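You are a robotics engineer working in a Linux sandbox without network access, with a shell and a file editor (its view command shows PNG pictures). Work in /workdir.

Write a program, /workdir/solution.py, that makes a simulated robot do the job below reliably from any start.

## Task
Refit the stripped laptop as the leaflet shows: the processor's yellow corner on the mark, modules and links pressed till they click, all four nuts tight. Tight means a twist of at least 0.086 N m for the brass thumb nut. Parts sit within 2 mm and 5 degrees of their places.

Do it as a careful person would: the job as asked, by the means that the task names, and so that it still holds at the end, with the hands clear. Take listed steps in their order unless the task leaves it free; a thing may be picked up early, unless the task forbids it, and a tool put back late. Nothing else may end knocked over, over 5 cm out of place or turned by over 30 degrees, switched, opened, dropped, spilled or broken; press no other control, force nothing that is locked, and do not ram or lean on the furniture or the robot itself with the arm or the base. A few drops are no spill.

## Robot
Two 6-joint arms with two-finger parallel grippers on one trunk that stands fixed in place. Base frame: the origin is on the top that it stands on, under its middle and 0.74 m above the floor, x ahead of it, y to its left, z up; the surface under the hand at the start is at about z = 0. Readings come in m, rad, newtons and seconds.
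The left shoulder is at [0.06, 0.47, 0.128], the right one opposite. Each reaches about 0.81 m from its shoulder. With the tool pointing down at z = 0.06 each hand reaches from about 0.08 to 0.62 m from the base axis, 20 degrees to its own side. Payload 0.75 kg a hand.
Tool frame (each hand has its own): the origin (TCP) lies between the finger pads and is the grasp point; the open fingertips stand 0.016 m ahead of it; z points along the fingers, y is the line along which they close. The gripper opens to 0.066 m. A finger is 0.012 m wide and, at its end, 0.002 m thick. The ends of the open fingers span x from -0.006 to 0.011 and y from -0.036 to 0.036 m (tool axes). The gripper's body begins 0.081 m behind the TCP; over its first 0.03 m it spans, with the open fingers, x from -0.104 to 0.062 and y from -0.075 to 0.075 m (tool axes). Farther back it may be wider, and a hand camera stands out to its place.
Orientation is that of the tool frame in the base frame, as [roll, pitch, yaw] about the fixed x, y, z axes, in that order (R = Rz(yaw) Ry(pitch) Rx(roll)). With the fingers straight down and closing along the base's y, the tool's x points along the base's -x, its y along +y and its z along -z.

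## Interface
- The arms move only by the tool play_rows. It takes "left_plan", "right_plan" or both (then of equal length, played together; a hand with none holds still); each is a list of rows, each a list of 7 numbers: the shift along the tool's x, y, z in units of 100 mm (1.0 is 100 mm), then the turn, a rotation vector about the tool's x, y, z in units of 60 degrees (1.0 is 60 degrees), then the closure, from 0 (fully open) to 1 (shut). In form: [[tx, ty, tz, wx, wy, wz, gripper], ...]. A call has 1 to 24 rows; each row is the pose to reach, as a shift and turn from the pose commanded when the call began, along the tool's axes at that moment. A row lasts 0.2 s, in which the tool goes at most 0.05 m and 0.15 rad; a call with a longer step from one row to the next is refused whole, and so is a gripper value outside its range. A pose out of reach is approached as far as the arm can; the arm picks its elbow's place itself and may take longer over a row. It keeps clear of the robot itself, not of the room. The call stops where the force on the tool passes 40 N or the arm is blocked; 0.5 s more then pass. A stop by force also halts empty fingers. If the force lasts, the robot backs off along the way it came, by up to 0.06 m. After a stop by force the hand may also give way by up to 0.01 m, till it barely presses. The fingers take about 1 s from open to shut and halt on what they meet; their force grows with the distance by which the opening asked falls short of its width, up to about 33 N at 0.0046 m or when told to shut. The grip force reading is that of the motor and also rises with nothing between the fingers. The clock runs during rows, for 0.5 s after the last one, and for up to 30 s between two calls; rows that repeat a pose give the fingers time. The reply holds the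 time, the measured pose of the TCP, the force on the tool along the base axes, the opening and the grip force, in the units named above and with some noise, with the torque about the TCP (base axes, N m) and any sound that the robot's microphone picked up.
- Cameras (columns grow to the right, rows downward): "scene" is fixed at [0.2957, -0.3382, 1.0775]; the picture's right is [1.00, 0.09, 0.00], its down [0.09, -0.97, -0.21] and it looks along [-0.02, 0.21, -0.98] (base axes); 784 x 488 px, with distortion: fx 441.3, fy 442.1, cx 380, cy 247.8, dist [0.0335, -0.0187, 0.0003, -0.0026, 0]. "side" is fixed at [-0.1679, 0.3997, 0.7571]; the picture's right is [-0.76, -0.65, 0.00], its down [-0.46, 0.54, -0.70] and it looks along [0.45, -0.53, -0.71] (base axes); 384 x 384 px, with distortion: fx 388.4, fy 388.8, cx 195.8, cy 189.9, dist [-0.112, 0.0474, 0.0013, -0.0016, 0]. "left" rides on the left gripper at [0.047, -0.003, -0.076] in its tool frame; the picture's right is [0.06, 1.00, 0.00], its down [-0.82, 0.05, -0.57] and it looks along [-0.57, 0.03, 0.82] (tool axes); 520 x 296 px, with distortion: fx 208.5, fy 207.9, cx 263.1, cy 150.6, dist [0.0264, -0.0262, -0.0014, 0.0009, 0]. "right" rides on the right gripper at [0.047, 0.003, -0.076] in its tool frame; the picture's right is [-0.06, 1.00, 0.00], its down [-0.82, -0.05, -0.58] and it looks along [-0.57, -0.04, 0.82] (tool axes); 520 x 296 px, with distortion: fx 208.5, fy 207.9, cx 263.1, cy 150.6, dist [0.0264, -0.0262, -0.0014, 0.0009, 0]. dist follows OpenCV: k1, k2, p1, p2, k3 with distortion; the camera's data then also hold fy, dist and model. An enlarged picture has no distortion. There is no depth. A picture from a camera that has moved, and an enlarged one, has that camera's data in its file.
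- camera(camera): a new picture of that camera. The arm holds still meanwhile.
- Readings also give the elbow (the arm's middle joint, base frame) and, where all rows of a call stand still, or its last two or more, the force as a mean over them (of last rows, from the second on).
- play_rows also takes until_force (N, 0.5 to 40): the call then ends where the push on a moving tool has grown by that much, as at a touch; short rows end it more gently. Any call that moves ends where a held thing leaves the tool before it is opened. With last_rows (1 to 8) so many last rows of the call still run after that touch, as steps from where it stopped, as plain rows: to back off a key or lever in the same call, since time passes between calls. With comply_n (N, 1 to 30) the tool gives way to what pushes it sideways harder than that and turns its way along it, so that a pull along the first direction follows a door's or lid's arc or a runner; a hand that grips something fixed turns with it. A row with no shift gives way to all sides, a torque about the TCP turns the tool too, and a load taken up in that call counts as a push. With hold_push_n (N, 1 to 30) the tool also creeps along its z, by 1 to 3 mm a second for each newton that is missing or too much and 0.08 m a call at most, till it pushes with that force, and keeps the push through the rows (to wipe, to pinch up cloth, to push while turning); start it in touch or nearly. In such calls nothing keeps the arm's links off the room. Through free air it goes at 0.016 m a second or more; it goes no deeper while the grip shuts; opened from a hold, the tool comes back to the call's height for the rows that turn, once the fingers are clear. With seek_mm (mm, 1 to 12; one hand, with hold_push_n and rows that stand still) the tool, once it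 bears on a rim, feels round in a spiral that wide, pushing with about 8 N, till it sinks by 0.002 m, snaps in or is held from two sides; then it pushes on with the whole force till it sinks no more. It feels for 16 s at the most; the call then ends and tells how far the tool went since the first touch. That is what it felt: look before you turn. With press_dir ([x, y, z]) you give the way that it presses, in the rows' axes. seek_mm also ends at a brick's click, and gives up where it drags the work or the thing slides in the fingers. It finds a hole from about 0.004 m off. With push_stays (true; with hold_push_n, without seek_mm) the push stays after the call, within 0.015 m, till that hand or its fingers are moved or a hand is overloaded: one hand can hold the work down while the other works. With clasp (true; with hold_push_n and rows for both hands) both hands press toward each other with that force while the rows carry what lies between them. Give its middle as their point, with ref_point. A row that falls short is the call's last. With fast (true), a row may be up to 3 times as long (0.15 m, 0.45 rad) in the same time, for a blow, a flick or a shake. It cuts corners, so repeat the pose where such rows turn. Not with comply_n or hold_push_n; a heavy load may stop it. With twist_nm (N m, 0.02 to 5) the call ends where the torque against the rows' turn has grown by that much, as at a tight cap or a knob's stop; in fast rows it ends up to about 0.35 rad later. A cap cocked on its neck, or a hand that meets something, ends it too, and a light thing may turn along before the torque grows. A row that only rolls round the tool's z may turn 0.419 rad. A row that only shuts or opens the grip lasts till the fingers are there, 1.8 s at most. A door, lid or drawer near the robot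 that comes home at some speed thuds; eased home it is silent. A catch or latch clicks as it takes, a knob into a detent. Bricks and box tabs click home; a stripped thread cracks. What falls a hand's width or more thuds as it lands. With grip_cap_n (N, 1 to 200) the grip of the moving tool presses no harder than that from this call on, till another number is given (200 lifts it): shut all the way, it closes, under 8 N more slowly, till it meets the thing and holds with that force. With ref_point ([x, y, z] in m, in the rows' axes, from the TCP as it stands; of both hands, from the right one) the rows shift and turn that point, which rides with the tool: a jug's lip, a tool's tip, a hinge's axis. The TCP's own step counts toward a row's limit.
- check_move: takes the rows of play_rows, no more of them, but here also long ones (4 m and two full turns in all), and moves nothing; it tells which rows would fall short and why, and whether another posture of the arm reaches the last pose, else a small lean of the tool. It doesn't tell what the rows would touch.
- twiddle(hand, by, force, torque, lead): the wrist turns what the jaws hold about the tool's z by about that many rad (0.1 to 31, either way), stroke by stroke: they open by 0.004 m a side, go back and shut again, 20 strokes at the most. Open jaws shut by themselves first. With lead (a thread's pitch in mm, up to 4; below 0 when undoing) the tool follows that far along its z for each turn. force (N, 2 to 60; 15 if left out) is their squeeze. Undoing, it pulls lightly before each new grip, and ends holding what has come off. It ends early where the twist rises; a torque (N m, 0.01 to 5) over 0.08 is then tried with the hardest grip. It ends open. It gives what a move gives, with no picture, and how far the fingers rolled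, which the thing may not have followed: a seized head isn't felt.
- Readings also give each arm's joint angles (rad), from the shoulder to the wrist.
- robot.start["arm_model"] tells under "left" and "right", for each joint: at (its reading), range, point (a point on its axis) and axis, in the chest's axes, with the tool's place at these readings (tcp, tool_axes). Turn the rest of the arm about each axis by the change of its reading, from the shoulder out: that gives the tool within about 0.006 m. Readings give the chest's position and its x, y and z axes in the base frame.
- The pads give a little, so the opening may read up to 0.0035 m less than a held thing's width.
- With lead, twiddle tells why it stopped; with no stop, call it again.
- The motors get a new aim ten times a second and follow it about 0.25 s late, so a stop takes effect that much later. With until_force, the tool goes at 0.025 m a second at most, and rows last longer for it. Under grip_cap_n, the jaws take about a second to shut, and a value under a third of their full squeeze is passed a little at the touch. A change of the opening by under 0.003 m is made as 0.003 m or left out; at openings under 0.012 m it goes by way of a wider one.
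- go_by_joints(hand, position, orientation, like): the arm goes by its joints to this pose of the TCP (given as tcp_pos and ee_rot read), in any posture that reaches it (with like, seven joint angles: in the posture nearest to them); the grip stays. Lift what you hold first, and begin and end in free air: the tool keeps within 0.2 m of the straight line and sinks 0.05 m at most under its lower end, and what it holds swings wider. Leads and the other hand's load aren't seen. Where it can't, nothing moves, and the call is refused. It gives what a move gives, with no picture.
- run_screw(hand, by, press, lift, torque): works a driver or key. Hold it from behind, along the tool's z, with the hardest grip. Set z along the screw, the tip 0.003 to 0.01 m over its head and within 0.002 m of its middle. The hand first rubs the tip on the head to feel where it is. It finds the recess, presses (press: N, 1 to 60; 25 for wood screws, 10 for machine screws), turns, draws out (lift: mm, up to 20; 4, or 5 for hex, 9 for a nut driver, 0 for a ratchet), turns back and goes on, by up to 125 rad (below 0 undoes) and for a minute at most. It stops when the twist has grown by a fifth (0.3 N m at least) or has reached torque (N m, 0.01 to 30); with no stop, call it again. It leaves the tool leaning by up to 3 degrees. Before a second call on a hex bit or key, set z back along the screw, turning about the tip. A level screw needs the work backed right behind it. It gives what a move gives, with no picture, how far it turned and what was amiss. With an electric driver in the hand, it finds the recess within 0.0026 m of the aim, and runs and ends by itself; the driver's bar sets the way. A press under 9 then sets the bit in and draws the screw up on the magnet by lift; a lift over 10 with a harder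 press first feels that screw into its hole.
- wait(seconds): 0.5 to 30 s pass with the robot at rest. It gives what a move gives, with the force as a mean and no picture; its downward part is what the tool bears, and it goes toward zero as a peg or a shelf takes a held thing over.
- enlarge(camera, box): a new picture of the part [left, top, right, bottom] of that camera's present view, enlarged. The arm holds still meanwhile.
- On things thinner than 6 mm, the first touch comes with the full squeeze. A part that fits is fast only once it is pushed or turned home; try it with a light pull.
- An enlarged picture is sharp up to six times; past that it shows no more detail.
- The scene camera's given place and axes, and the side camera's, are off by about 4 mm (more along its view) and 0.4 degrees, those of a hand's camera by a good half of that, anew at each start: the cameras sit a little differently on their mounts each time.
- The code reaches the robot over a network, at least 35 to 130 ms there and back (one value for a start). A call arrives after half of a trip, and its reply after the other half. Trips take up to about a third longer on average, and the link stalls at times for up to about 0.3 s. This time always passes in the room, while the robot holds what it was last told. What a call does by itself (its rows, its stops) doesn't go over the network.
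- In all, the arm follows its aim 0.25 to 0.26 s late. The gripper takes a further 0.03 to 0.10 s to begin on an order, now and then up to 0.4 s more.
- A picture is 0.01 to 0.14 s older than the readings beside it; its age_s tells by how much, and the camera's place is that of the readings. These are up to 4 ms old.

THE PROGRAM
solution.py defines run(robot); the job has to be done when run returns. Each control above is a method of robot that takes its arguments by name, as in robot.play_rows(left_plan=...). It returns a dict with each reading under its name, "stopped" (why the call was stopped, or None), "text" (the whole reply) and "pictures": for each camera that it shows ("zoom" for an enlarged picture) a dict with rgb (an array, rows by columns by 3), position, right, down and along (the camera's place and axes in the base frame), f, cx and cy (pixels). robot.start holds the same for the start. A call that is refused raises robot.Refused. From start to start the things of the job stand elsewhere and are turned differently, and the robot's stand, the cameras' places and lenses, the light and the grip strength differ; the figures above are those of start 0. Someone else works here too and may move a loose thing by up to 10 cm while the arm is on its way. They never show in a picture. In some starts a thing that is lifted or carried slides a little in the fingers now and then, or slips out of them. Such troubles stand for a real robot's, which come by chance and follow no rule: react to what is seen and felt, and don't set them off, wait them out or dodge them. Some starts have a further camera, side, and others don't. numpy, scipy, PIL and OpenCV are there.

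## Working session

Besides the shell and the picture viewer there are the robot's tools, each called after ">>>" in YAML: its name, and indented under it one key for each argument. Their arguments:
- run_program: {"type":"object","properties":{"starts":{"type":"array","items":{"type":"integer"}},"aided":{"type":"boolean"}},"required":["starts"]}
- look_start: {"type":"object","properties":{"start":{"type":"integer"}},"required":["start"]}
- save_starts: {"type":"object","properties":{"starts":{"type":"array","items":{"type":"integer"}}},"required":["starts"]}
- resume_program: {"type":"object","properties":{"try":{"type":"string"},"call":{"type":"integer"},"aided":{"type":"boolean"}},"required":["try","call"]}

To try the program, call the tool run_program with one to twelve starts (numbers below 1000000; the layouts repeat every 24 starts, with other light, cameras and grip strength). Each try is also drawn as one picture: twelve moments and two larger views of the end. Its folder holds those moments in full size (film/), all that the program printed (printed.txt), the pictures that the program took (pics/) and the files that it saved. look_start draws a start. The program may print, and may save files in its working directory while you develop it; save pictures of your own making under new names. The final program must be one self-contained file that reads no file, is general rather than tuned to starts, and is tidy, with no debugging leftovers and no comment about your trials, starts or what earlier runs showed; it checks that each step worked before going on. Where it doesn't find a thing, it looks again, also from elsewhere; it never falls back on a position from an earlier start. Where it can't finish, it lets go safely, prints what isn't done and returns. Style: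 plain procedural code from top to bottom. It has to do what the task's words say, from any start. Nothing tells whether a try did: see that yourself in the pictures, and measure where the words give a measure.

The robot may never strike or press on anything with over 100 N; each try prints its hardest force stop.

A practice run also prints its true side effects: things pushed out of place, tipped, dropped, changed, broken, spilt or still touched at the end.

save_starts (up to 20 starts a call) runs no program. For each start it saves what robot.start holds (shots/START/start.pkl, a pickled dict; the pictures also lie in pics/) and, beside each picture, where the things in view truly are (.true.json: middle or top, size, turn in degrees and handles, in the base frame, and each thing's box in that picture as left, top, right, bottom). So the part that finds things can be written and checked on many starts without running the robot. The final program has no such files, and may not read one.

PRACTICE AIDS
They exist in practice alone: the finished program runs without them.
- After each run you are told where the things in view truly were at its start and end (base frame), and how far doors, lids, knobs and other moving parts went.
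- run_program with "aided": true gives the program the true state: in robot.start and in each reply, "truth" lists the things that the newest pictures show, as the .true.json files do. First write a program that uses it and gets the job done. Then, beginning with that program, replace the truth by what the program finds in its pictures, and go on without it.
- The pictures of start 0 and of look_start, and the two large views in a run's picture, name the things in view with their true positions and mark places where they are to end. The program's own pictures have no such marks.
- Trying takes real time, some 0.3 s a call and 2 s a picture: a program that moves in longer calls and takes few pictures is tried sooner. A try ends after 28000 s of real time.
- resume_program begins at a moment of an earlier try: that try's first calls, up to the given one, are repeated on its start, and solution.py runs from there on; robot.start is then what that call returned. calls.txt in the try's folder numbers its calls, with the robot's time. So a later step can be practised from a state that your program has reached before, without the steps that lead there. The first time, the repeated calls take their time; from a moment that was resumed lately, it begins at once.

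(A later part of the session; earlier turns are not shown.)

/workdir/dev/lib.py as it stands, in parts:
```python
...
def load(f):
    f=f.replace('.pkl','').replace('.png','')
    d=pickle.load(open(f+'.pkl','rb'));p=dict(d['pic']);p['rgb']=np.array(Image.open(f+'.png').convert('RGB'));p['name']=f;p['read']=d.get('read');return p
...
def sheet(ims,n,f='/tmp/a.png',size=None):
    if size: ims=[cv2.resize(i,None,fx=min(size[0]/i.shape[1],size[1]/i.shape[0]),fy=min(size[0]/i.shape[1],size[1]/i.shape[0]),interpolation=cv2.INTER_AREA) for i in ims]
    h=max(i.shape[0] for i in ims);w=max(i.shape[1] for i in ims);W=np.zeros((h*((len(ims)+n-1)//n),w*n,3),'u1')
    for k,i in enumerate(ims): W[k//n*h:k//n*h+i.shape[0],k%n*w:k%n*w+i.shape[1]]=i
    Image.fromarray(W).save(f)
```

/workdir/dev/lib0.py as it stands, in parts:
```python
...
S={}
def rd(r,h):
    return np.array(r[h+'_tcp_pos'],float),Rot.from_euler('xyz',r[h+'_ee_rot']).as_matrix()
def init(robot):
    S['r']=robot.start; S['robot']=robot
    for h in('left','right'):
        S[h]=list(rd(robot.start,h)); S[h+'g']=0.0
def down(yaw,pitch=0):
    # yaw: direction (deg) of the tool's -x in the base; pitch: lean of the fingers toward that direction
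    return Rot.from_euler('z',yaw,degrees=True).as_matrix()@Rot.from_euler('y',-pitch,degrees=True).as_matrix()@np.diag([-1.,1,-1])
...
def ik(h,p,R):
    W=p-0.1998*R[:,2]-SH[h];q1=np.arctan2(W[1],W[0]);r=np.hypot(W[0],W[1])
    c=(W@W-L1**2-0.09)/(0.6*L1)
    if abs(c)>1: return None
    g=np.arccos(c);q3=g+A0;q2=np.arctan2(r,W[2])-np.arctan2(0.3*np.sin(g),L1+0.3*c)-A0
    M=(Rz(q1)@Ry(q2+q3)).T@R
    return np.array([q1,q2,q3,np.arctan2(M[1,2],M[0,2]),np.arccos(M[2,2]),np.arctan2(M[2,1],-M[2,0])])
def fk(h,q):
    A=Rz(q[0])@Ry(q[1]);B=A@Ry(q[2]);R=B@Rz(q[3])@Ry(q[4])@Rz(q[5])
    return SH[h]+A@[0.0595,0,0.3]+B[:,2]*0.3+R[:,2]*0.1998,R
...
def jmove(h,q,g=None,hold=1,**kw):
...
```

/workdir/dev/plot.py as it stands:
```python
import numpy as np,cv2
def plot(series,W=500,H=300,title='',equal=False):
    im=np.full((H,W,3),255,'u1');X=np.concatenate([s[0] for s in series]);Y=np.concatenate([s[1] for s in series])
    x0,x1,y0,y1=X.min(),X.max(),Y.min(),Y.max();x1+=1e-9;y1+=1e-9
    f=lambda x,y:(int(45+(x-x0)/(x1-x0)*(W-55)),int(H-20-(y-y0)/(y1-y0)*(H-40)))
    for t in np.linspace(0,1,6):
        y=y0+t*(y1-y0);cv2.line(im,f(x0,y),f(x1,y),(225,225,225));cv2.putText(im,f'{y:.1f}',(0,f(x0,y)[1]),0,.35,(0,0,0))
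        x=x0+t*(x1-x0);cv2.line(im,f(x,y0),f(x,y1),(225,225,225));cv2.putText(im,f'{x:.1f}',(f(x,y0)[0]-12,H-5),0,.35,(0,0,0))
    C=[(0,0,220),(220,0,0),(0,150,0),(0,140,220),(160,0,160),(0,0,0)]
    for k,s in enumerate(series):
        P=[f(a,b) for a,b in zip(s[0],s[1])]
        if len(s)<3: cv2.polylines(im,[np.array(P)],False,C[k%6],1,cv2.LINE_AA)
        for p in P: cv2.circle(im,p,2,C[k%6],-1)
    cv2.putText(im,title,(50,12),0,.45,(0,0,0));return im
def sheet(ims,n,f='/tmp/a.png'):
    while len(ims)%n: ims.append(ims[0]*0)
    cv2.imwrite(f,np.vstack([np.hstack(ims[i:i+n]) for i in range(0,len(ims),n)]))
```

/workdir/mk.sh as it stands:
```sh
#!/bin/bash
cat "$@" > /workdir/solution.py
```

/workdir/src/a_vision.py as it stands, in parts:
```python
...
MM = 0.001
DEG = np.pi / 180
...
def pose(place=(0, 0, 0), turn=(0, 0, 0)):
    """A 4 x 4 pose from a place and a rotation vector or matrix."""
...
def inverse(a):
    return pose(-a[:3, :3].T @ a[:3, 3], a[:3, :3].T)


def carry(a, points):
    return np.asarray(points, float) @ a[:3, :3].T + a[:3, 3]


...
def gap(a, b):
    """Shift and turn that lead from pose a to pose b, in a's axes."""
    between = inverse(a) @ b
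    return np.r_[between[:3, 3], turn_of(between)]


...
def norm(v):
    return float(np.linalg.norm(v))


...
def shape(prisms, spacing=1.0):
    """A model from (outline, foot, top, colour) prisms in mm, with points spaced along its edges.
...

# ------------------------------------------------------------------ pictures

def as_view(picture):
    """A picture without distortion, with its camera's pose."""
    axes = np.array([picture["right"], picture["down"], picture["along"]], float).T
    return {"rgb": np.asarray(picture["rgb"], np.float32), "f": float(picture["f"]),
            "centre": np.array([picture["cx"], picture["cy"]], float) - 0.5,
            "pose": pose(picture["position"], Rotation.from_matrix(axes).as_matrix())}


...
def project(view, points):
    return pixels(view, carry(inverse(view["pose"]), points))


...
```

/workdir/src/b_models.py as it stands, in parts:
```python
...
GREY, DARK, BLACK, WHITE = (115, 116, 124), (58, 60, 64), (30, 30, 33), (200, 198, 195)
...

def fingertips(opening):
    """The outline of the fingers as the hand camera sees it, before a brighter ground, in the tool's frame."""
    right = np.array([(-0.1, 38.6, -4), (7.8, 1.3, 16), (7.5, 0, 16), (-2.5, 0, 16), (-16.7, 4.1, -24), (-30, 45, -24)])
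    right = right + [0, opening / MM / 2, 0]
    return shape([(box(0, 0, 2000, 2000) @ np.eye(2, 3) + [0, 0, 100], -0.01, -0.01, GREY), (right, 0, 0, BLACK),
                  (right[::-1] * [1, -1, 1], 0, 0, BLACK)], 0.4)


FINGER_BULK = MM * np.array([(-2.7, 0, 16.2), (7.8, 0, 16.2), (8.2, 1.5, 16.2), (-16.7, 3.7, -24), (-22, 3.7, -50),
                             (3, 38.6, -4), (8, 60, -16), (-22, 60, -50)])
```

View /tmp/a.png

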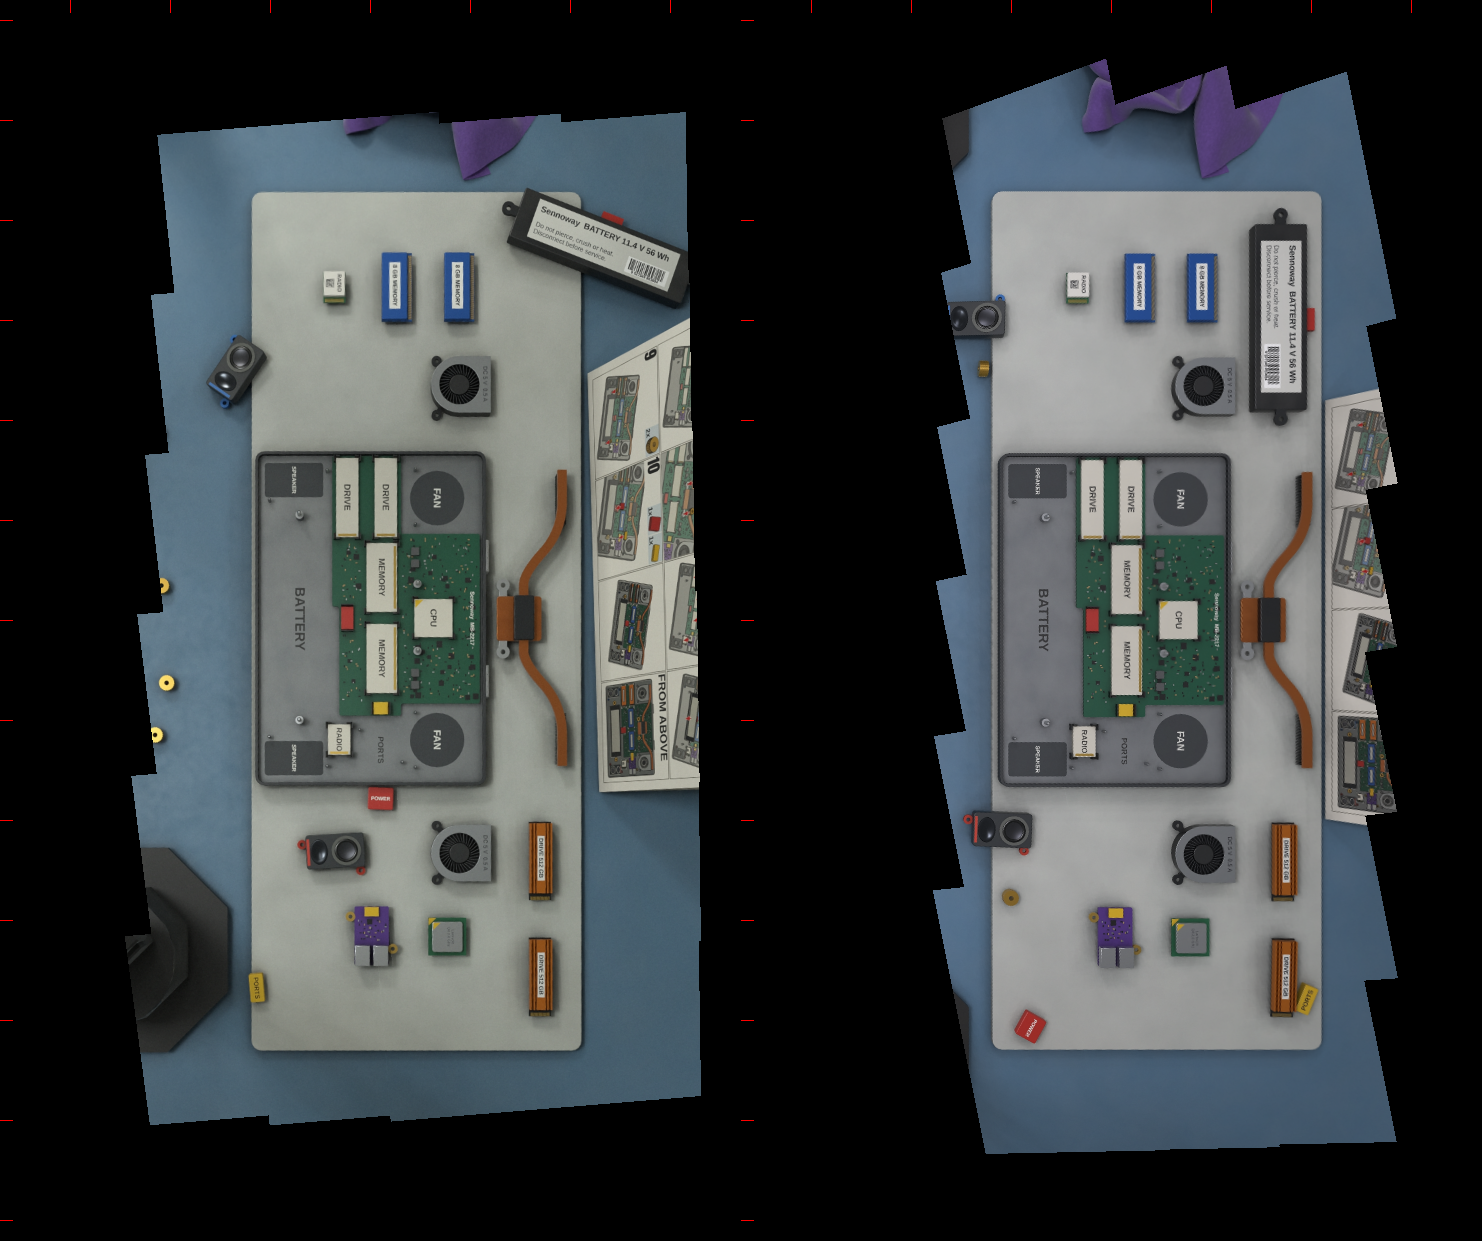

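```bash
cd /workdir && python - <<'EOF'
s=open('src/b_models.py').read()
i=s.index('def fingertips')
s=s[:i]+'''def fingertips(opening):
    """The outline of the fingers as the hand camera sees it, before a brighter ground, in the tool's frame."""
    right = np.array([(15.0, 20.4, -24), (7.1, 2.5, 16), (7.5, 0, 16), (-2.7, 0, 16), (-17.3, 4.1, -24), (-10, 30, -24)])
    right = right + [0, opening / MM / 2, 0]
    return shape([(box(0, 0, 2000, 2000) @ np.eye(2, 3) + [0, 0, 100], -0.01, -0.01, GREY), (right, 0, 0, BLACK),
                  (right[::-1] * [1, -1, 1], 0, 0, BLACK)], 0.4)


# Points in the tool's frame: what a finger hides from the hand camera, its tip, and the gripper's body.
FINGER_BULK = [MM * np.array([(-2.9, -0.2, 16.2), (7.8, -0.2, 16.2), (7.6, 2.7, 16.2), (-17.5, 3.7, -24), (15.5, 21, -24)]),
               MM * np.array([(-17.5, 3.7, -24), (11, 10, -6), (9, 52, -8), (0, 72, -14), (-30, 110, -45), (-34, 0, -60)])]
FINGERTIP = MM * np.array([(x + spread * up, y + 0.45 * up * (y > 0), 16 - up) for up in (0, 6, 14)
                           for x, spread in ((-2.7, -0.36), (2.5, 0), (7.5, 0.2)) for y in (0, 2.2)])
GRIPPER_BODY = MM * np.array([(-104, 30, -95), (-104, -30, -95), (-104, 30, -135), (-104, -30, -135), (20, 75, -81),
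                              (20, -75, -81), (-20, 75, -81), (-20, -75, -81), (64, 20, -76), (64, -20, -76),
                              (64, 0, -110), (0, 0, 16)])
'''
open('src/b_models.py','w').write(s)
EOF
cd dev && cat > t13.py <<'EOF'
from lib import *
import time
ims=[];FF={}
for h in('left','right'):
    for g in(0,0.3,0.6,0.9):
        p=load(f'/workdir/runs/009_start14/{h}_t{g}');v=as_view(p);T=pose(p['read'][h+'_tcp_pos'],Rotation.from_euler('xyz',p['read'][h+'_ee_rot']).as_matrix())
        t=time.time();m=fingertips(p['read'][h+'_opening']);F,sh,info=fit([v],m,T,[.003]*3+[.0001]*3,.006);print(h,g,round(sh,2),gap(T,F)*1e3,time.time()-t)
        if g==0: FF[h]=inverse(T)@F
for h in('left','right'):
  for g in(0,0.6,1.0):
    p=load(f"/workdir/runs/009_start14/{h}_f{g}");v=as_view(p);im=p["rgb"].copy()
    F2=pose(p["read"][h+"_tcp_pos"],Rotation.from_euler("xyz",p["read"][h+"_ee_rot"]).as_matrix())@FF[h]
    for s in(-1,1):
      for B in FINGER_BULK: cv2.polylines(im,[cv2.convexHull(project(v,carry(F2,(B+[0,p["read"][h+"_opening"]/2,0])*[1,s,1])).astype("i4"))],True,(255,0,0))
    ims.append(im)
sheet(ims,3)
EOF
python t13.py
```

```text
left 0 0.94 [-0.43 -0.71  1.73 -0.03 -0.01  0.05] 0.11509180068969727
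left 0.3 0.9 [-0.42 -0.57  1.94 -0.02 -0.01  0.05] 0.09587955474853516
left 0.6 0.87 [-0.53 -0.64  2.07 -0.02 -0.02  0.03] 0.08884882926940918
left 0.9 0.74 [-0.93 -0.6   2.87 -0.01 -0.03  0.  ] 0.09509086608886719
right 0 0.92 [ 1.85  3.21 -0.63 -0.03  0.    0.03] 0.07213640213012695
right 0.3 0.93 [ 1.76  3.42 -0.47 -0.02  0.01  0.01] 0.07477903366088867
right 0.6 0.92 [ 1.89  3.48 -0.29 -0.03  0.01  0.02] 0.11586403846740723
right 0.9 0.78 [ 1.92  3.44 -0.6  -0.03  0.01  0.02] 0.10724282264709473
```

View /tmp/a.png

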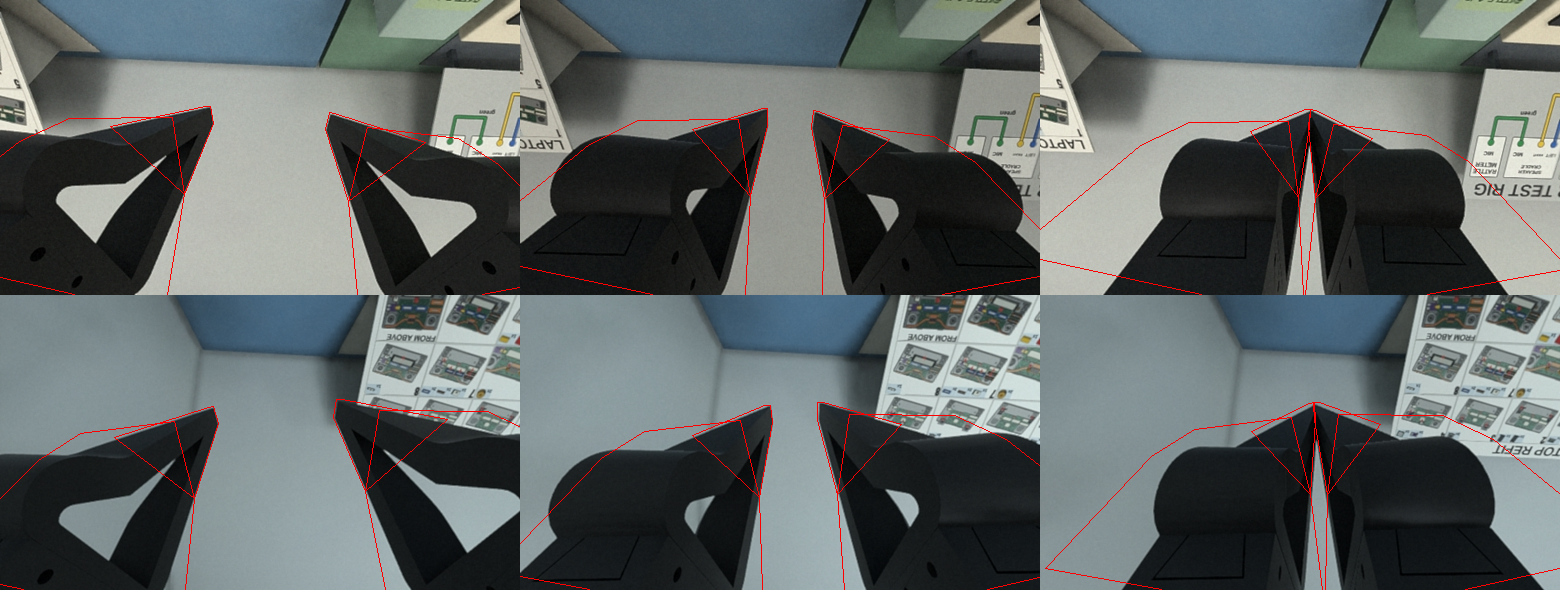

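```bash
cd /workdir && sed -i 's/(0, 72, -14), (-30, 110, -45), (-34, 0, -60)\])\]/(-2, 68, -14), (-36, 110, -62), (-33, 2, -60)])]/; s/(11, 10, -6), (9, 52, -8)/(10, 10, -6), (7, 48, -8)/' src/b_models.py && cat > src/c_arm.py <<'EOF'


# ------------------------------------------------------------------ the arms

HANDS = ("left", "right")
UPPER_ARM, FOREARM, HAND, WIDEST = (0.0595, 0, 0.3), 0.3, 0.1998, 0.066
DOWN = pose(turn=np.diag([-1.0, 1.0, -1.0]))
STIFFNESS = np.array([43, 265, 227, 10, 37, 10.0])
# What may be amiss in an arm's readings: its six joints' zeros, its camera's mount and its stand.
ARM_DOUBT = np.r_[0.012, 0.02, 0.02, [0.05] * 3, [3 * MM] * 3, [0.005] * 3, [6 * MM] * 2, 2 * MM, 0.002, 0.002, 0.008]
ARM_DRIFT = np.r_[0.0004, 0.0004, 0.0004, [0.001] * 3, [0] * 6, [0.1 * MM] * 3, 0, 0, 0]


def about(axis, angle):
    return pose(turn=np.eye(3)[axis] * angle)


def tool_at(arm, q):
    elbow = pose(arm["shoulder"]) @ about(2, q[0]) @ about(1, q[1]) @ pose(UPPER_ARM) @ about(1, q[2])
    return elbow @ pose([0, 0, FOREARM], [0, 0, q[3]]) @ about(1, q[4]) @ pose([0, 0, HAND], [0, 0, q[5]])


def joints_at(arm, tool):
    """The joint angles, elbow up, for a pose of the tool; the arm is stretched toward a pose out of reach."""
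    wrist = tool[:3, 3] - HAND * tool[:3, 2] - arm["shoulder"]
    upper, kink = norm(UPPER_ARM), np.arctan2(UPPER_ARM[0], UPPER_ARM[2])
    bend = np.arccos(np.clip((wrist @ wrist - upper ** 2 - FOREARM ** 2) / (2 * upper * FOREARM), -1, 1))
    waist = np.arctan2(wrist[1], wrist[0])
    lift = np.arctan2(norm(wrist[:2]), wrist[2]) - np.arctan2(FOREARM * np.sin(bend), upper + FOREARM * np.cos(bend))
    rest = (about(2, waist) @ about(1, lift + bend))[:3, :3].T @ tool[:3, :3]
    return np.array([waist, lift - kink, bend + kink, np.arctan2(rest[1, 2], rest[0, 2]),
                     np.arccos(np.clip(rest[2, 2], -1, 1)), np.arctan2(rest[2, 1], -rest[2, 0])])


def true_tool(arm, q=None, errors=None):
    """Where the tool truly is at these readings of the joints."""
    errors = arm["errors"] if errors is None else errors
    return pose(errors[12:15], errors[15:]) @ tool_at(arm, (arm["q"] if q is None else q) + errors[:6])


def mount(arm, errors):
    return pose(errors[6:9], errors[9:12]) @ arm["eye"]


def readings_for(arm, tool):
    """The readings of the joints at which the tool truly has this pose."""
    errors = arm["errors"]
    return joints_at(arm, inverse(pose(errors[12:15], errors[15:])) @ tool) - errors[:6]


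def read_tool(reply, hand):
    return pose(reply[hand + "_tcp_pos"], Rotation.from_euler("xyz", reply[hand + "_ee_rot"]).as_matrix())


def new_arm(start, hand):
    arm = {"hand": hand, "side": 1 if hand == "left" else -1, "closure": 0.0, "held": None, "lead": np.zeros(6),
           "shoulder": np.add(start["chest position"], start["arm_model"][hand]["point"][1]),
           "eye": inverse(read_tool(start, hand)) @ as_view(start["pictures"][hand])["pose"],
           "size": np.array(np.shape(start["pictures"][hand]["rgb"])[1::-1]),
           "lens": as_view(start["pictures"][hand]), "errors": np.zeros(18), "doubt": np.diag(ARM_DOUBT ** 2)}
    take_readings(arm, start)
    return arm


def take_readings(arm, reply):
    hand = arm["hand"]
    arm["q"] = joints_at(arm, read_tool(reply, hand))
    arm["opening"] = reply[hand + "_opening"]
    arm["force"] = np.array(reply.get(hand + "_mean force", reply[hand + "_force"]))


def friction_band(arm, q):
    """Between which bounds each joint's command may lead the joint without moving it."""
    reach = norm(tool_at(arm, q)[:2, 3] - arm["shoulder"][:2])
    return MM * np.array([-2, -3 - 38 * reach, -8, -6, -8, -4]), MM * np.array([2, 4, 8, 0, 2, 4])


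def play(cell, arm, aims, **options):
    """Play rows through the given commands (joint angles). Returns why they were stopped, or None."""
    for first in range(0, len(aims), 24):
        before, chunk = arm["q"], aims[first:first + 24]
        commanded = tool_at(arm, before + arm["lead"])
        rows = [[*(gap(commanded, tool_at(arm, aim)) / np.repeat([0.1, np.pi / 3], 3)).tolist(), arm["closure"]]
                for aim in chunk]
        reply = cell["robot"].play_rows(**{arm["hand"] + "_plan": rows}, **options)
        take_readings(arm, reply)
        cell["heard"] += [str(value) for key, value in reply.items() if "sound" in key or "heard" in key]
        short = [key for key in reply if "out of reach" in key]
        arm["lead"] = np.zeros(6) if reply["stopped"] or short else chunk[-1] - arm["q"]
        if reply["stopped"] or short:
            return reply["stopped"] or short[0]
    return None


def way_between(arm, start, goal):
    """Joint angles along a way on which the tool swings round the shoulder at an even radius and height."""
    ends = [tool_at(arm, q) for q in (start, goal)]
    first, last = [(end[0, 3] - arm["shoulder"][0]) + 1j * (end[1, 3] - arm["shoulder"][1]) for end in ends]
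    count = int(max(norm(ends[1][:3, 3] - ends[0][:3, 3]) / 0.006, np.abs(goal - start).max() / 0.025)) + 1
    way = []
    for share in np.arange(1, count) / count:
        tool = tool_at(arm, start + share * (goal - start))
        spot = (abs(first) + share * (abs(last) - abs(first))) * np.exp(1j * (np.angle(first) + share * np.angle(last / first)))
        tool[:3, 3] = [*(arm["shoulder"][:2] + [spot.real, spot.imag]), (1 - share) * ends[0][2, 3] + share * ends[1][2, 3]]
        way.append(joints_at(arm, tool))
    return way + [goal]


def move(cell, arm, *tools, pace=0.045, touching=False):
    """Move the tool through true poses, at most pace a row, with each joint's command ahead of it by its friction."""
    origin, way = arm["q"], [arm["q"]]
    for tool in tools:
        way += way_between(arm, way[-1], readings_for(arm, tool))
    low, high = friction_band(arm, origin)
    lead, anchor = arm["lead"], origin
    aims, last, pending = [], tool_at(arm, origin + lead), None
    for q in way[1:]:
        moved = np.abs(q - anchor) > 0.0015
        edges = np.where(q > anchor, *friction_band(arm, q)[::-1])
        sliding = np.where(q > anchor, lead > edges, lead < edges) & (len(way) < 4) & (np.abs(lead - edges) < 0.006)
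        lead, anchor = np.where(moved & ~sliding, lead + 0.8 * (edges - lead), lead), np.where(moved, q, anchor)
        step = gap(last, tool_at(arm, q + lead))
        if pending is not None and (norm(step[:3]) > pace or norm(step[3:]) > 0.14):
            aims.append(pending)
            last = tool_at(arm, pending)
        pending = q + lead
    stopped = play(cell, arm, aims + [pending] * 2)
    if not touching:
        low, high = friction_band(arm, arm["q"])
        arm["lead"] = np.clip(arm["lead"], low - 0.006, high + 0.006)
    return stopped
EOF
cat > dev/e7.py <<'EOF'
import pickle
def run(robot):
    cell={"robot":robot,"heard":[]};rng=np.random.default_rng(2);out=[]
    arms={h:new_arm(robot.start,h) for h in HANDS}
    for a in arms.values(): move(cell,a,pose([.25,.5*a['side'],.25])@DOWN)
    for a in arms.values():
        for n in range(9):
            r=rng.uniform(.25,.55);az=-a['side']*rng.uniform(45,68)*DEG
            T=pose(a['shoulder']*[1,1,0]+[r*np.cos(az),r*np.sin(az),.07],[0,0,az+rng.uniform(-1.7,1.7)])@DOWN@about(1,rng.uniform(-.2,.2)*(n%2))
            E=[]
            for dz in[30,10,8,7,6,5,4,3,0,0,0,0]:
                G=pose([0,0,dz*MM])@T;s=move(cell,a,G,pace=.045 if dz==30 else .01)
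                E.append(np.r_[about(2,-az)[:3,:3]@(true_tool(a)[:3,3]-G[:3,3]),gap(G,true_tool(a))[3:],a['lead']]*1e3)
                if s: print(s)
            out.append((a['hand'],r,np.array(E)));move(cell,a,pose([0,0,.03])@T)
        move(cell,a,pose([.25,.5*a['side'],.25])@DOWN)
    pickle.dump(out,open('out.pkl','wb'))
EOF
./mk.sh src/a_vision.py src/b_models.py src/c_arm.py dev/e7.py
```

```text
(no output)
```

>>> run_program:
  starts: [14,1]
  aided: true

```text
start 14: the program ran to its end; ended at 291 s after 238 calls; force stops 0; side effects: none; picture: runs/016_start14/film.png
truly, at the start (base frame, m): blower fan middle [0.352, 0.205, 0.014], turned -77.0 degrees; blue marked speaker middle [0.22, 0.239, 0.014], turned -63.0 degrees; blower fan middle [0.398, -0.259, 0.014], turned 100.0 degrees; red marked speaker middle [0.236, -0.256, 0.014], turned 9.0 degrees; processor middle [0.381, -0.356, 0.017], turned -90.0 degrees; copper heat sink middle [0.464, -0.041, 0.017], turned -90.0 degrees; purple port board middle [0.306, -0.355, 0.02], turned -90.0 degrees; flat battery middle [0.474, 0.259, 0.015], turned -90.0 degrees; memory module middle [0.393, 0.289, 0.018], turned -90.0 degrees; solid state drive middle [0.473, -0.281, 0.019], turned -90.0 degrees; memory module middle [0.331, 0.289, 0.018], turned -90.0 degrees; solid state drive middle [0.473, -0.396, 0.019], turned -90.0 degrees; radio card middle [0.269, 0.289, 0.018], turned -90.0 degrees; yellow link middle [0.54, -0.415, 0.004], turned 18.0 degrees; red link middle [0.239, -0.453, 0.012], turned -34.0 degrees; brass thumb nut middle [0.159, 0.063, 0.005], turned -5.0 degrees
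truly, at the end (base frame, m): blower fan middle [0.352, 0.205, 0.014], turned -77.0 degrees; blue marked speaker middle [0.22, 0.239, 0.014], turned -63.0 degrees; blower fan middle [0.398, -0.259, 0.014], turned 100.0 degrees; red marked speaker middle [0.236, -0.256, 0.014], turned 9.0 degrees; processor middle [0.381, -0.356, 0.017], turned -90.0 degrees; copper heat sink middle [0.464, -0.041, 0.017], turned -90.0 degrees; purple port board middle [0.306, -0.355, 0.02], turned -90.0 degrees; flat battery middle [0.474, 0.259, 0.015], turned -90.0 degrees; memory module middle [0.393, 0.289, 0.018], turned -90.0 degrees; solid state drive middle [0.473, -0.281, 0.019], turned -90.0 degrees; memory module middle [0.331, 0.289, 0.018], turned -90.0 degrees; solid state drive middle [0.473, -0.396, 0.019], turned -90.0 degrees; radio card middle [0.269, 0.289, 0.018], turned -90.0 degrees; yellow link middle [0.54, -0.415, 0.004], turned 18.0 degrees; red link middle [0.239, -0.453, 0.012], turned -34.0 degrees; brass thumb nut middle [0.159, 0.063, 0.005], turned -5.0 degrees

start 1: the program ran to its end; ended at 282 s after 238 calls; force stops 0; side effects: none; picture: runs/016_start1/film.png
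truly, at the start (base frame, m): blower fan middle [0.394, 0.191, 0.014], turned -90.0 degrees; blue marked speaker middle [0.191, 0.225, 0.014], turned -165.0 degrees; blower fan middle [0.396, -0.469, 0.014], turned -78.0 degrees; red marked speaker middle [0.228, -0.259, 0.014], turned 44.0 degrees; processor middle [0.381, -0.356, 0.017], turned -90.0 degrees; copper heat sink middle [0.464, -0.041, 0.017], turned -90.0 degrees; purple port board middle [0.306, -0.355, 0.02], turned -90.0 degrees; flat battery middle [0.474, 0.259, 0.015], turned -90.0 degrees; memory module middle [0.393, 0.289, 0.018], turned -90.0 degrees; solid state drive middle [0.473, -0.281, 0.019], turned -90.0 degrees; memory module middle [0.331, 0.289, 0.018], turned -90.0 degrees; solid state drive middle [0.473, -0.396, 0.019], turned -90.0 degrees; radio card middle [0.269, 0.289, 0.018], turned -90.0 degrees; yellow link middle [0.227, -0.416, 0.012], turned 119.0 degrees; red link middle [0.331, -0.448, 0.012], turned -146.0 degrees; brass thumb nut middle [0.082, 0.247, 0.005], turned -156.0 degrees
truly, at the end (base frame, m): blower fan middle [0.394, 0.191, 0.014], turned -90.0 degrees; blue marked speaker middle [0.191, 0.225, 0.014], turned -165.0 degrees; blower fan middle [0.396, -0.469, 0.014], turned -78.0 degrees; red marked speaker middle [0.228, -0.259, 0.014], turned 44.0 degrees; processor middle [0.381, -0.356, 0.017], turned -90.0 degrees; copper heat sink middle [0.464, -0.041, 0.017], turned -90.0 degrees; purple port board middle [0.306, -0.355, 0.02], turned -90.0 degrees; flat battery middle [0.474, 0.259, 0.015], turned -90.0 degrees; memory module middle [0.393, 0.289, 0.018], turned -90.0 degrees; solid state drive middle [0.473, -0.281, 0.019], turned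 -90.0 degrees; memory module middle [0.331, 0.289, 0.018], turned -90.0 degrees; solid state drive middle [0.473, -0.396, 0.019], turned -90.0 degrees; radio card middle [0.269, 0.289, 0.018], turned -90.0 degrees; yellow link middle [0.227, -0.416, 0.012], turned 119.0 degrees; red link middle [0.331, -0.448, 0.012], turned -146.0 degrees; brass thumb nut middle [0.082, 0.247, 0.005], turned -156.0 degrees
```

```bash
cd /workdir/dev && cat > t18.py <<'EOF'
import pickle,sys,numpy as np
np.set_printoptions(precision=1,suppress=True,linewidth=200)
for f in sys.argv[1:]:
    o=pickle.load(open(f'/workdir/runs/{f}/out.pkl','rb'));E=np.array([x[2] for x in o])
    print(f);print(np.c_[E.mean(0)[:,:6],E.std(0)[:,:6],abs(E).max(0)[:,:3]])
print(o[3][1]);print(o[3][2]);print(o[12][1]);print(o[12][2])
EOF
python t18.py 016_start14 016_start1
```

```text
016_start14
[[ 0.2  0.1 -0.9 -1.4  0.8 -0.2  1.1  0.9  1.3  4.1  5.9  2.9  2.4  2.1  3.6]
 [ 0.4 -0.2 -0.4 -0.8 -1.3  1.   0.6  0.6  1.1  3.7  4.3  3.3  1.6  1.4  2.5]
 [-0.1 -0.1 -0.8 -0.7  1.4 -0.3  0.6  0.7  1.1  2.6  2.1  1.9  1.2  1.8  3.4]
 [-0.2  0.1 -0.8 -0.3  0.7  0.5  0.5  0.7  0.8  2.6  3.   2.8  1.4  1.3  2.6]
 [ 0.2  0.2 -0.4  0.7  0.8  1.2  0.6  0.5  1.1  2.2  2.6  2.9  1.2  1.3  3.1]
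 [ 0.1  0.5 -0.5 -0.9 -0.2 -1.2  0.9  0.7  0.6  3.6  3.9  2.5  2.   1.8  2. ]
 [-0.   0.1 -0.2 -0.5 -1.  -0.2  0.7  0.5  0.7  2.9  3.9  2.6  1.6  1.5  1.9]
 [-0.1 -0.   0.1 -0.1 -0.5  1.6  0.7  0.5  0.9  1.8  3.2  2.4  1.7  1.2  2.4]
 [ 0.3 -0.  -0.1 -0.4 -2.2 -0.8  1.   0.4  1.2  3.7  4.7  2.6  2.6  1.   3.4]
 [-0.3  0.  -1.3 -0.6  1.6 -0.8  0.8  0.5  1.   2.7  3.6  2.6  2.3  1.   3.8]
 [-0.5  0.2 -0.8 -0.5  2.8 -0.2  0.5  0.8  0.6  3.3  2.9  2.5  1.1  1.8  2. ]
 [-0.1 -0.  -0.6 -1.2  0.2  0.3  0.8  0.5  0.8  2.7  3.8  3.1  1.7  1.   2.4]]
016_start1
[[ 0.5 -1.1  0.3  0.8 -2.  -0.6  1.1  1.4  1.5  5.6  5.3  3.3  2.5  4.1  2.7]
 [ 0.4 -0.7  0.6  1.1 -2.9  1.7  1.1  1.2  0.9  3.7  4.5  4.   2.7  2.3  2.6]
 [ 0.3 -0.3 -0.2 -0.3 -0.7  1.   0.7  0.7  0.8  3.7  2.9  2.8  1.9  1.5  2. ]
 [ 0.1 -0.  -0.4 -0.   0.3 -2.2  0.8  0.7  0.8  2.1  3.2  2.8  1.8  1.3  2.2]
 [ 0.2  0.2 -0.4  0.3 -0.  -0.7  0.8  1.1  0.9  3.1  3.1  4.   1.5  2.6  2.2]
 [-0.   0.1 -0.3  0.5 -0.7  1.1  0.6  0.8  0.8  2.4  2.7  3.4  1.4  1.9  1.6]
 [ 0.1 -0.2 -0.1  1.  -1.4 -1.2  0.6  0.9  1.2  3.2  3.   2.3  1.   2.2  3.7]
 [ 0.  -0.2 -0.1  0.9 -0.3  0.5  0.6  0.8  1.1  4.1  3.1  3.9  1.6  1.6  2.4]
 [ 0.3 -0.2 -0.1  1.5 -2.4 -1.   0.8  0.9  1.1  4.   3.1  3.   1.8  1.6  2.4]
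 [-0.3 -0.1 -0.7  1.8  1.8 -1.3  0.8  0.8  1.   3.1  3.1  3.1  2.3  2.   2.7]
 [-0.4  0.1 -0.9 -0.9  2.5 -0.   0.8  0.6  1.   2.6  3.6  3.8  1.4  1.   2.9]
 [ 0.1 -0.1 -0.5  0.6  1.3 -0.1  0.7  0.6  1.1  2.3  3.2  3.1  1.6  1.   3.5]]
0.3797892372414362
[[  0.4  -1.4   2.7   1.5  -4.3   1.    0.5   8.5  -4.4   2.9  -2.3   4.2]
 [  1.8  -1.5   1.9  -0.7 -10.3   6.    4.5   7.5  10.4   2.3  -3.8   0.1]
 [  0.2  -0.   -0.5  -5.6   2.7   1.    7.8   5.4  11.4  -4.2  -7.4   1.6]
 [  0.3   0.4   0.    1.9   0.7  -6.    6.    3.8  13.7  -3.9  -9.7   7.1]
 [ -0.4   0.3  -0.8   1.3   0.7   6.   -1.7   3.2  11.6   0.3  -8.   -0.6]
 [ -0.7   0.2  -0.1   1.3   0.7   6.   -2.9   4.4   9.4   1.3  -8.1 -10. ]
 [  0.8  -0.7   0.    0.8  -6.3  -4.   -2.3   5.7   7.7   3.9  -1.8  -1.7]
 [ -0.    0.2  -0.4  -6.    2.7   7.    0.5   4.5   7.9  -3.    1.1   1.5]
 [  0.5  -1.6   0.5   3.8  -0.3  -4.    3.8   3.4  11.4  -1.1  -9.2   1.4]
 [  0.   -2.   -0.5   3.8  -0.3  -4.    7.    2.2  11.4   4.1  -8.6   8.9]
 [ -1.4   0.4  -2.9  -3.9   2.7   5.    8.    0.8   2.4  -0.8   0.1   7.4]
 [  0.4   1.   -0.9   0.9  -1.3  -6.    4.7  -1.   -6.7  -3.8   5.2   0.6]]
0.28021108060554306
[[  2.    1.1   2.    8.6 -12.6  -1.   -5.1  -7.2   8.5  -1.6   0.2  -5.4]
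 [  1.3   2.3   0.1   7.5  -8.6  -3.   -8.    7.3   4.7  -1.1   3.5 -10. ]
 [  0.2   1.5  -0.5  -0.7   0.4  -5.1  -8.    5.2   5.   -1.4   4.6 -10. ]
 [  0.3   1.3   0.2   1.5   1.4  -5.1  -8.    4.6   8.8   1.2  -6.4 -10. ]
 [  0.2   1.7  -0.8  -0.6  -3.6  -0.1  -7.2   3.9   6.4  -2.   -2.2  -7.4]
 [ -0.6  -0.4  -0.3  -0.6  -1.6  -0.1  -4.8   5.6   3.3  -7.    3.3  -3.9]
 [  1.   -1.5  -0.9   5.6  -2.6  -0.1   4.    4.1   1.4  -4.    3.3   4.2]
 [  0.4   1.5  -0.5  -1.6  -3.6   1.9   1.    3.1   0.5  -4.9   7.    1.6]
 [  1.1   0.9   0.5   3.5  -5.6  -5.1  -4.2   5.6   6.5  -6.9  -0.2  -0. ]
 [  0.7  -0.5  -0.6   1.6  -3.6  -1.1  -1.8   4.3   5.4  -8.3   7.6   7.5]
 [ -0.6  -0.5  -1.3   0.6   0.4   1.9   2.6   3.6   1.1  -7.4   8.    6.5]
 [ -1.   -0.9  -0.6  -1.6   5.4  -0.1   4.1   2.1  -6.9  -4.7   0.2   6.6]]
```

```bash
cd /workdir && cat > dev/e8.py <<'EOF'
def run(robot):
    init(robot);out=[];h='right'
    jmove('left',ik('left',np.array([0.25,0.5,0.25]),down(0)))
    q=ik(h,np.array([.33,-.1,.08]),down(30));jmove(h,q)
    def seq(tag,Q):
        p0,R0=S[h];P=[fk(h,x) for x in Q]
        r=robot.play_rows(right_plan=[[float(x) for x in [*(R0.T@(p-p0)*10),*(Rot.from_matrix(R0.T@R).as_rotvec()/(np.pi/3)),0]] for p,R in P]);S[h]=list(P[-1])
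        out.append((tag,Q[-1]-q,ik(h,*rd(r,h))-q))
    d=np.array([1,1,-1,1,1,1])*1e-3
    for i in list(range(30))+list(range(30,-10,-1)): seq('ramp',[q+d*i])
    for A,n in((30,1),(30,4),(15,1),(15,4)):
        for i in [0,0,0,0,0,1,2,3,4,5,6,7,8]:
            t=q+d*i;B=np.array([1,-1,-1,1,1,1])*1e-3*A
            seq(f'pat{A}_{n}',[t+B,t+B]+[t+B*(1-(k+1)/n) for k in range(n)])
    for i in [0,0,0,0,1,2,3,4,5,6,7,8]:
        t=q+d*i;B=np.array([.5,-1,-1,1,1,1])*1e-3*14
        seq('dither',[t+B*a for a in(1.2,-1,.85,-.7,.55,-.4,.25,0)])
    for i in(10,10,10,10,12,12,12,12,14,14,14,14): seq('creep',[q+d*i]*8)
    pickle.dump(out,open('out.pkl','wb'))
EOF
./mk.sh dev/lib0.py dev/e8.py
```

```text
(no output)
```

>>> run_program:
  starts: [14]
  aided: true

```text
start 14: the program ran to its end; ended at 195 s after 148 calls; force stops 0; side effects: none; picture: runs/017_start14/film.png
truly, at the start (base frame, m): blower fan middle [0.352, 0.205, 0.014], turned -77.0 degrees; blue marked speaker middle [0.22, 0.239, 0.014], turned -63.0 degrees; blower fan middle [0.398, -0.259, 0.014], turned 100.0 degrees; red marked speaker middle [0.236, -0.256, 0.014], turned 9.0 degrees; processor middle [0.381, -0.356, 0.017], turned -90.0 degrees; copper heat sink middle [0.464, -0.041, 0.017], turned -90.0 degrees; purple port board middle [0.306, -0.355, 0.02], turned -90.0 degrees; flat battery middle [0.474, 0.259, 0.015], turned -90.0 degrees; memory module middle [0.393, 0.289, 0.018], turned -90.0 degrees; solid state drive middle [0.473, -0.281, 0.019], turned -90.0 degrees; memory module middle [0.331, 0.289, 0.018], turned -90.0 degrees; solid state drive middle [0.473, -0.396, 0.019], turned -90.0 degrees; radio card middle [0.269, 0.289, 0.018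], turned -90.0 degrees; yellow link middle [0.54, -0.415, 0.004], turned 18.0 degrees; red link middle [0.239, -0.453, 0.012], turned -34.0 degrees; brass thumb nut middle [0.159, 0.063, 0.005], turned -5.0 degrees
truly, at the end (base frame, m): blower fan middle [0.352, 0.205, 0.014], turned -77.0 degrees; blue marked speaker middle [0.22, 0.239, 0.014], turned -63.0 degrees; blower fan middle [0.398, -0.259, 0.014], turned 100.0 degrees; red marked speaker middle [0.236, -0.256, 0.014], turned 9.0 degrees; processor middle [0.381, -0.356, 0.017], turned -90.0 degrees; copper heat sink middle [0.464, -0.041, 0.017], turned -90.0 degrees; purple port board middle [0.306, -0.355, 0.02], turned -90.0 degrees; flat battery middle [0.474, 0.259, 0.015], turned -90.0 degrees; memory module middle [0.393, 0.289, 0.018], turned -90.0 degrees; solid state drive middle [0.473, -0.281, 0.019], turned -90.0 degrees; memory module middle [0.331, 0.289, 0.018], turned -90.0 degrees; solid state drive middle [0.473, -0.396, 0.019], turned -90.0 degrees; radio card middle [0.269, 0.289, 0.018], turned -90.0 degrees; yellow link middle [0.54, -0.415, 0.004], turned 18.0 degrees; brass thumb nut middle [0.159, 0.063, 0.005], turned -5.0 degrees; brass thumb nut middle [0.187, 0.297, 0.013], turned -64.0 degrees
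```

```bash
cd /workdir/dev && cat > t19.py <<'EOF'
import pickle,sys,numpy as np
from plot import *
o=pickle.load(open(f'/workdir/runs/017_start14/out.pkl','rb'));ims=[]
for j in range(6):
    c=np.array([x[1][j] for x in o])*1e3;m=np.array([x[2][j] for x in o])*1e3;k=np.arange(len(o))
    ims.append(plot([(k,c),(k,m)],W=800,H=300,title=f'q{j+1}'))
sheet(ims,2)
EOF
python t19.py
```

```text
(no output)
```

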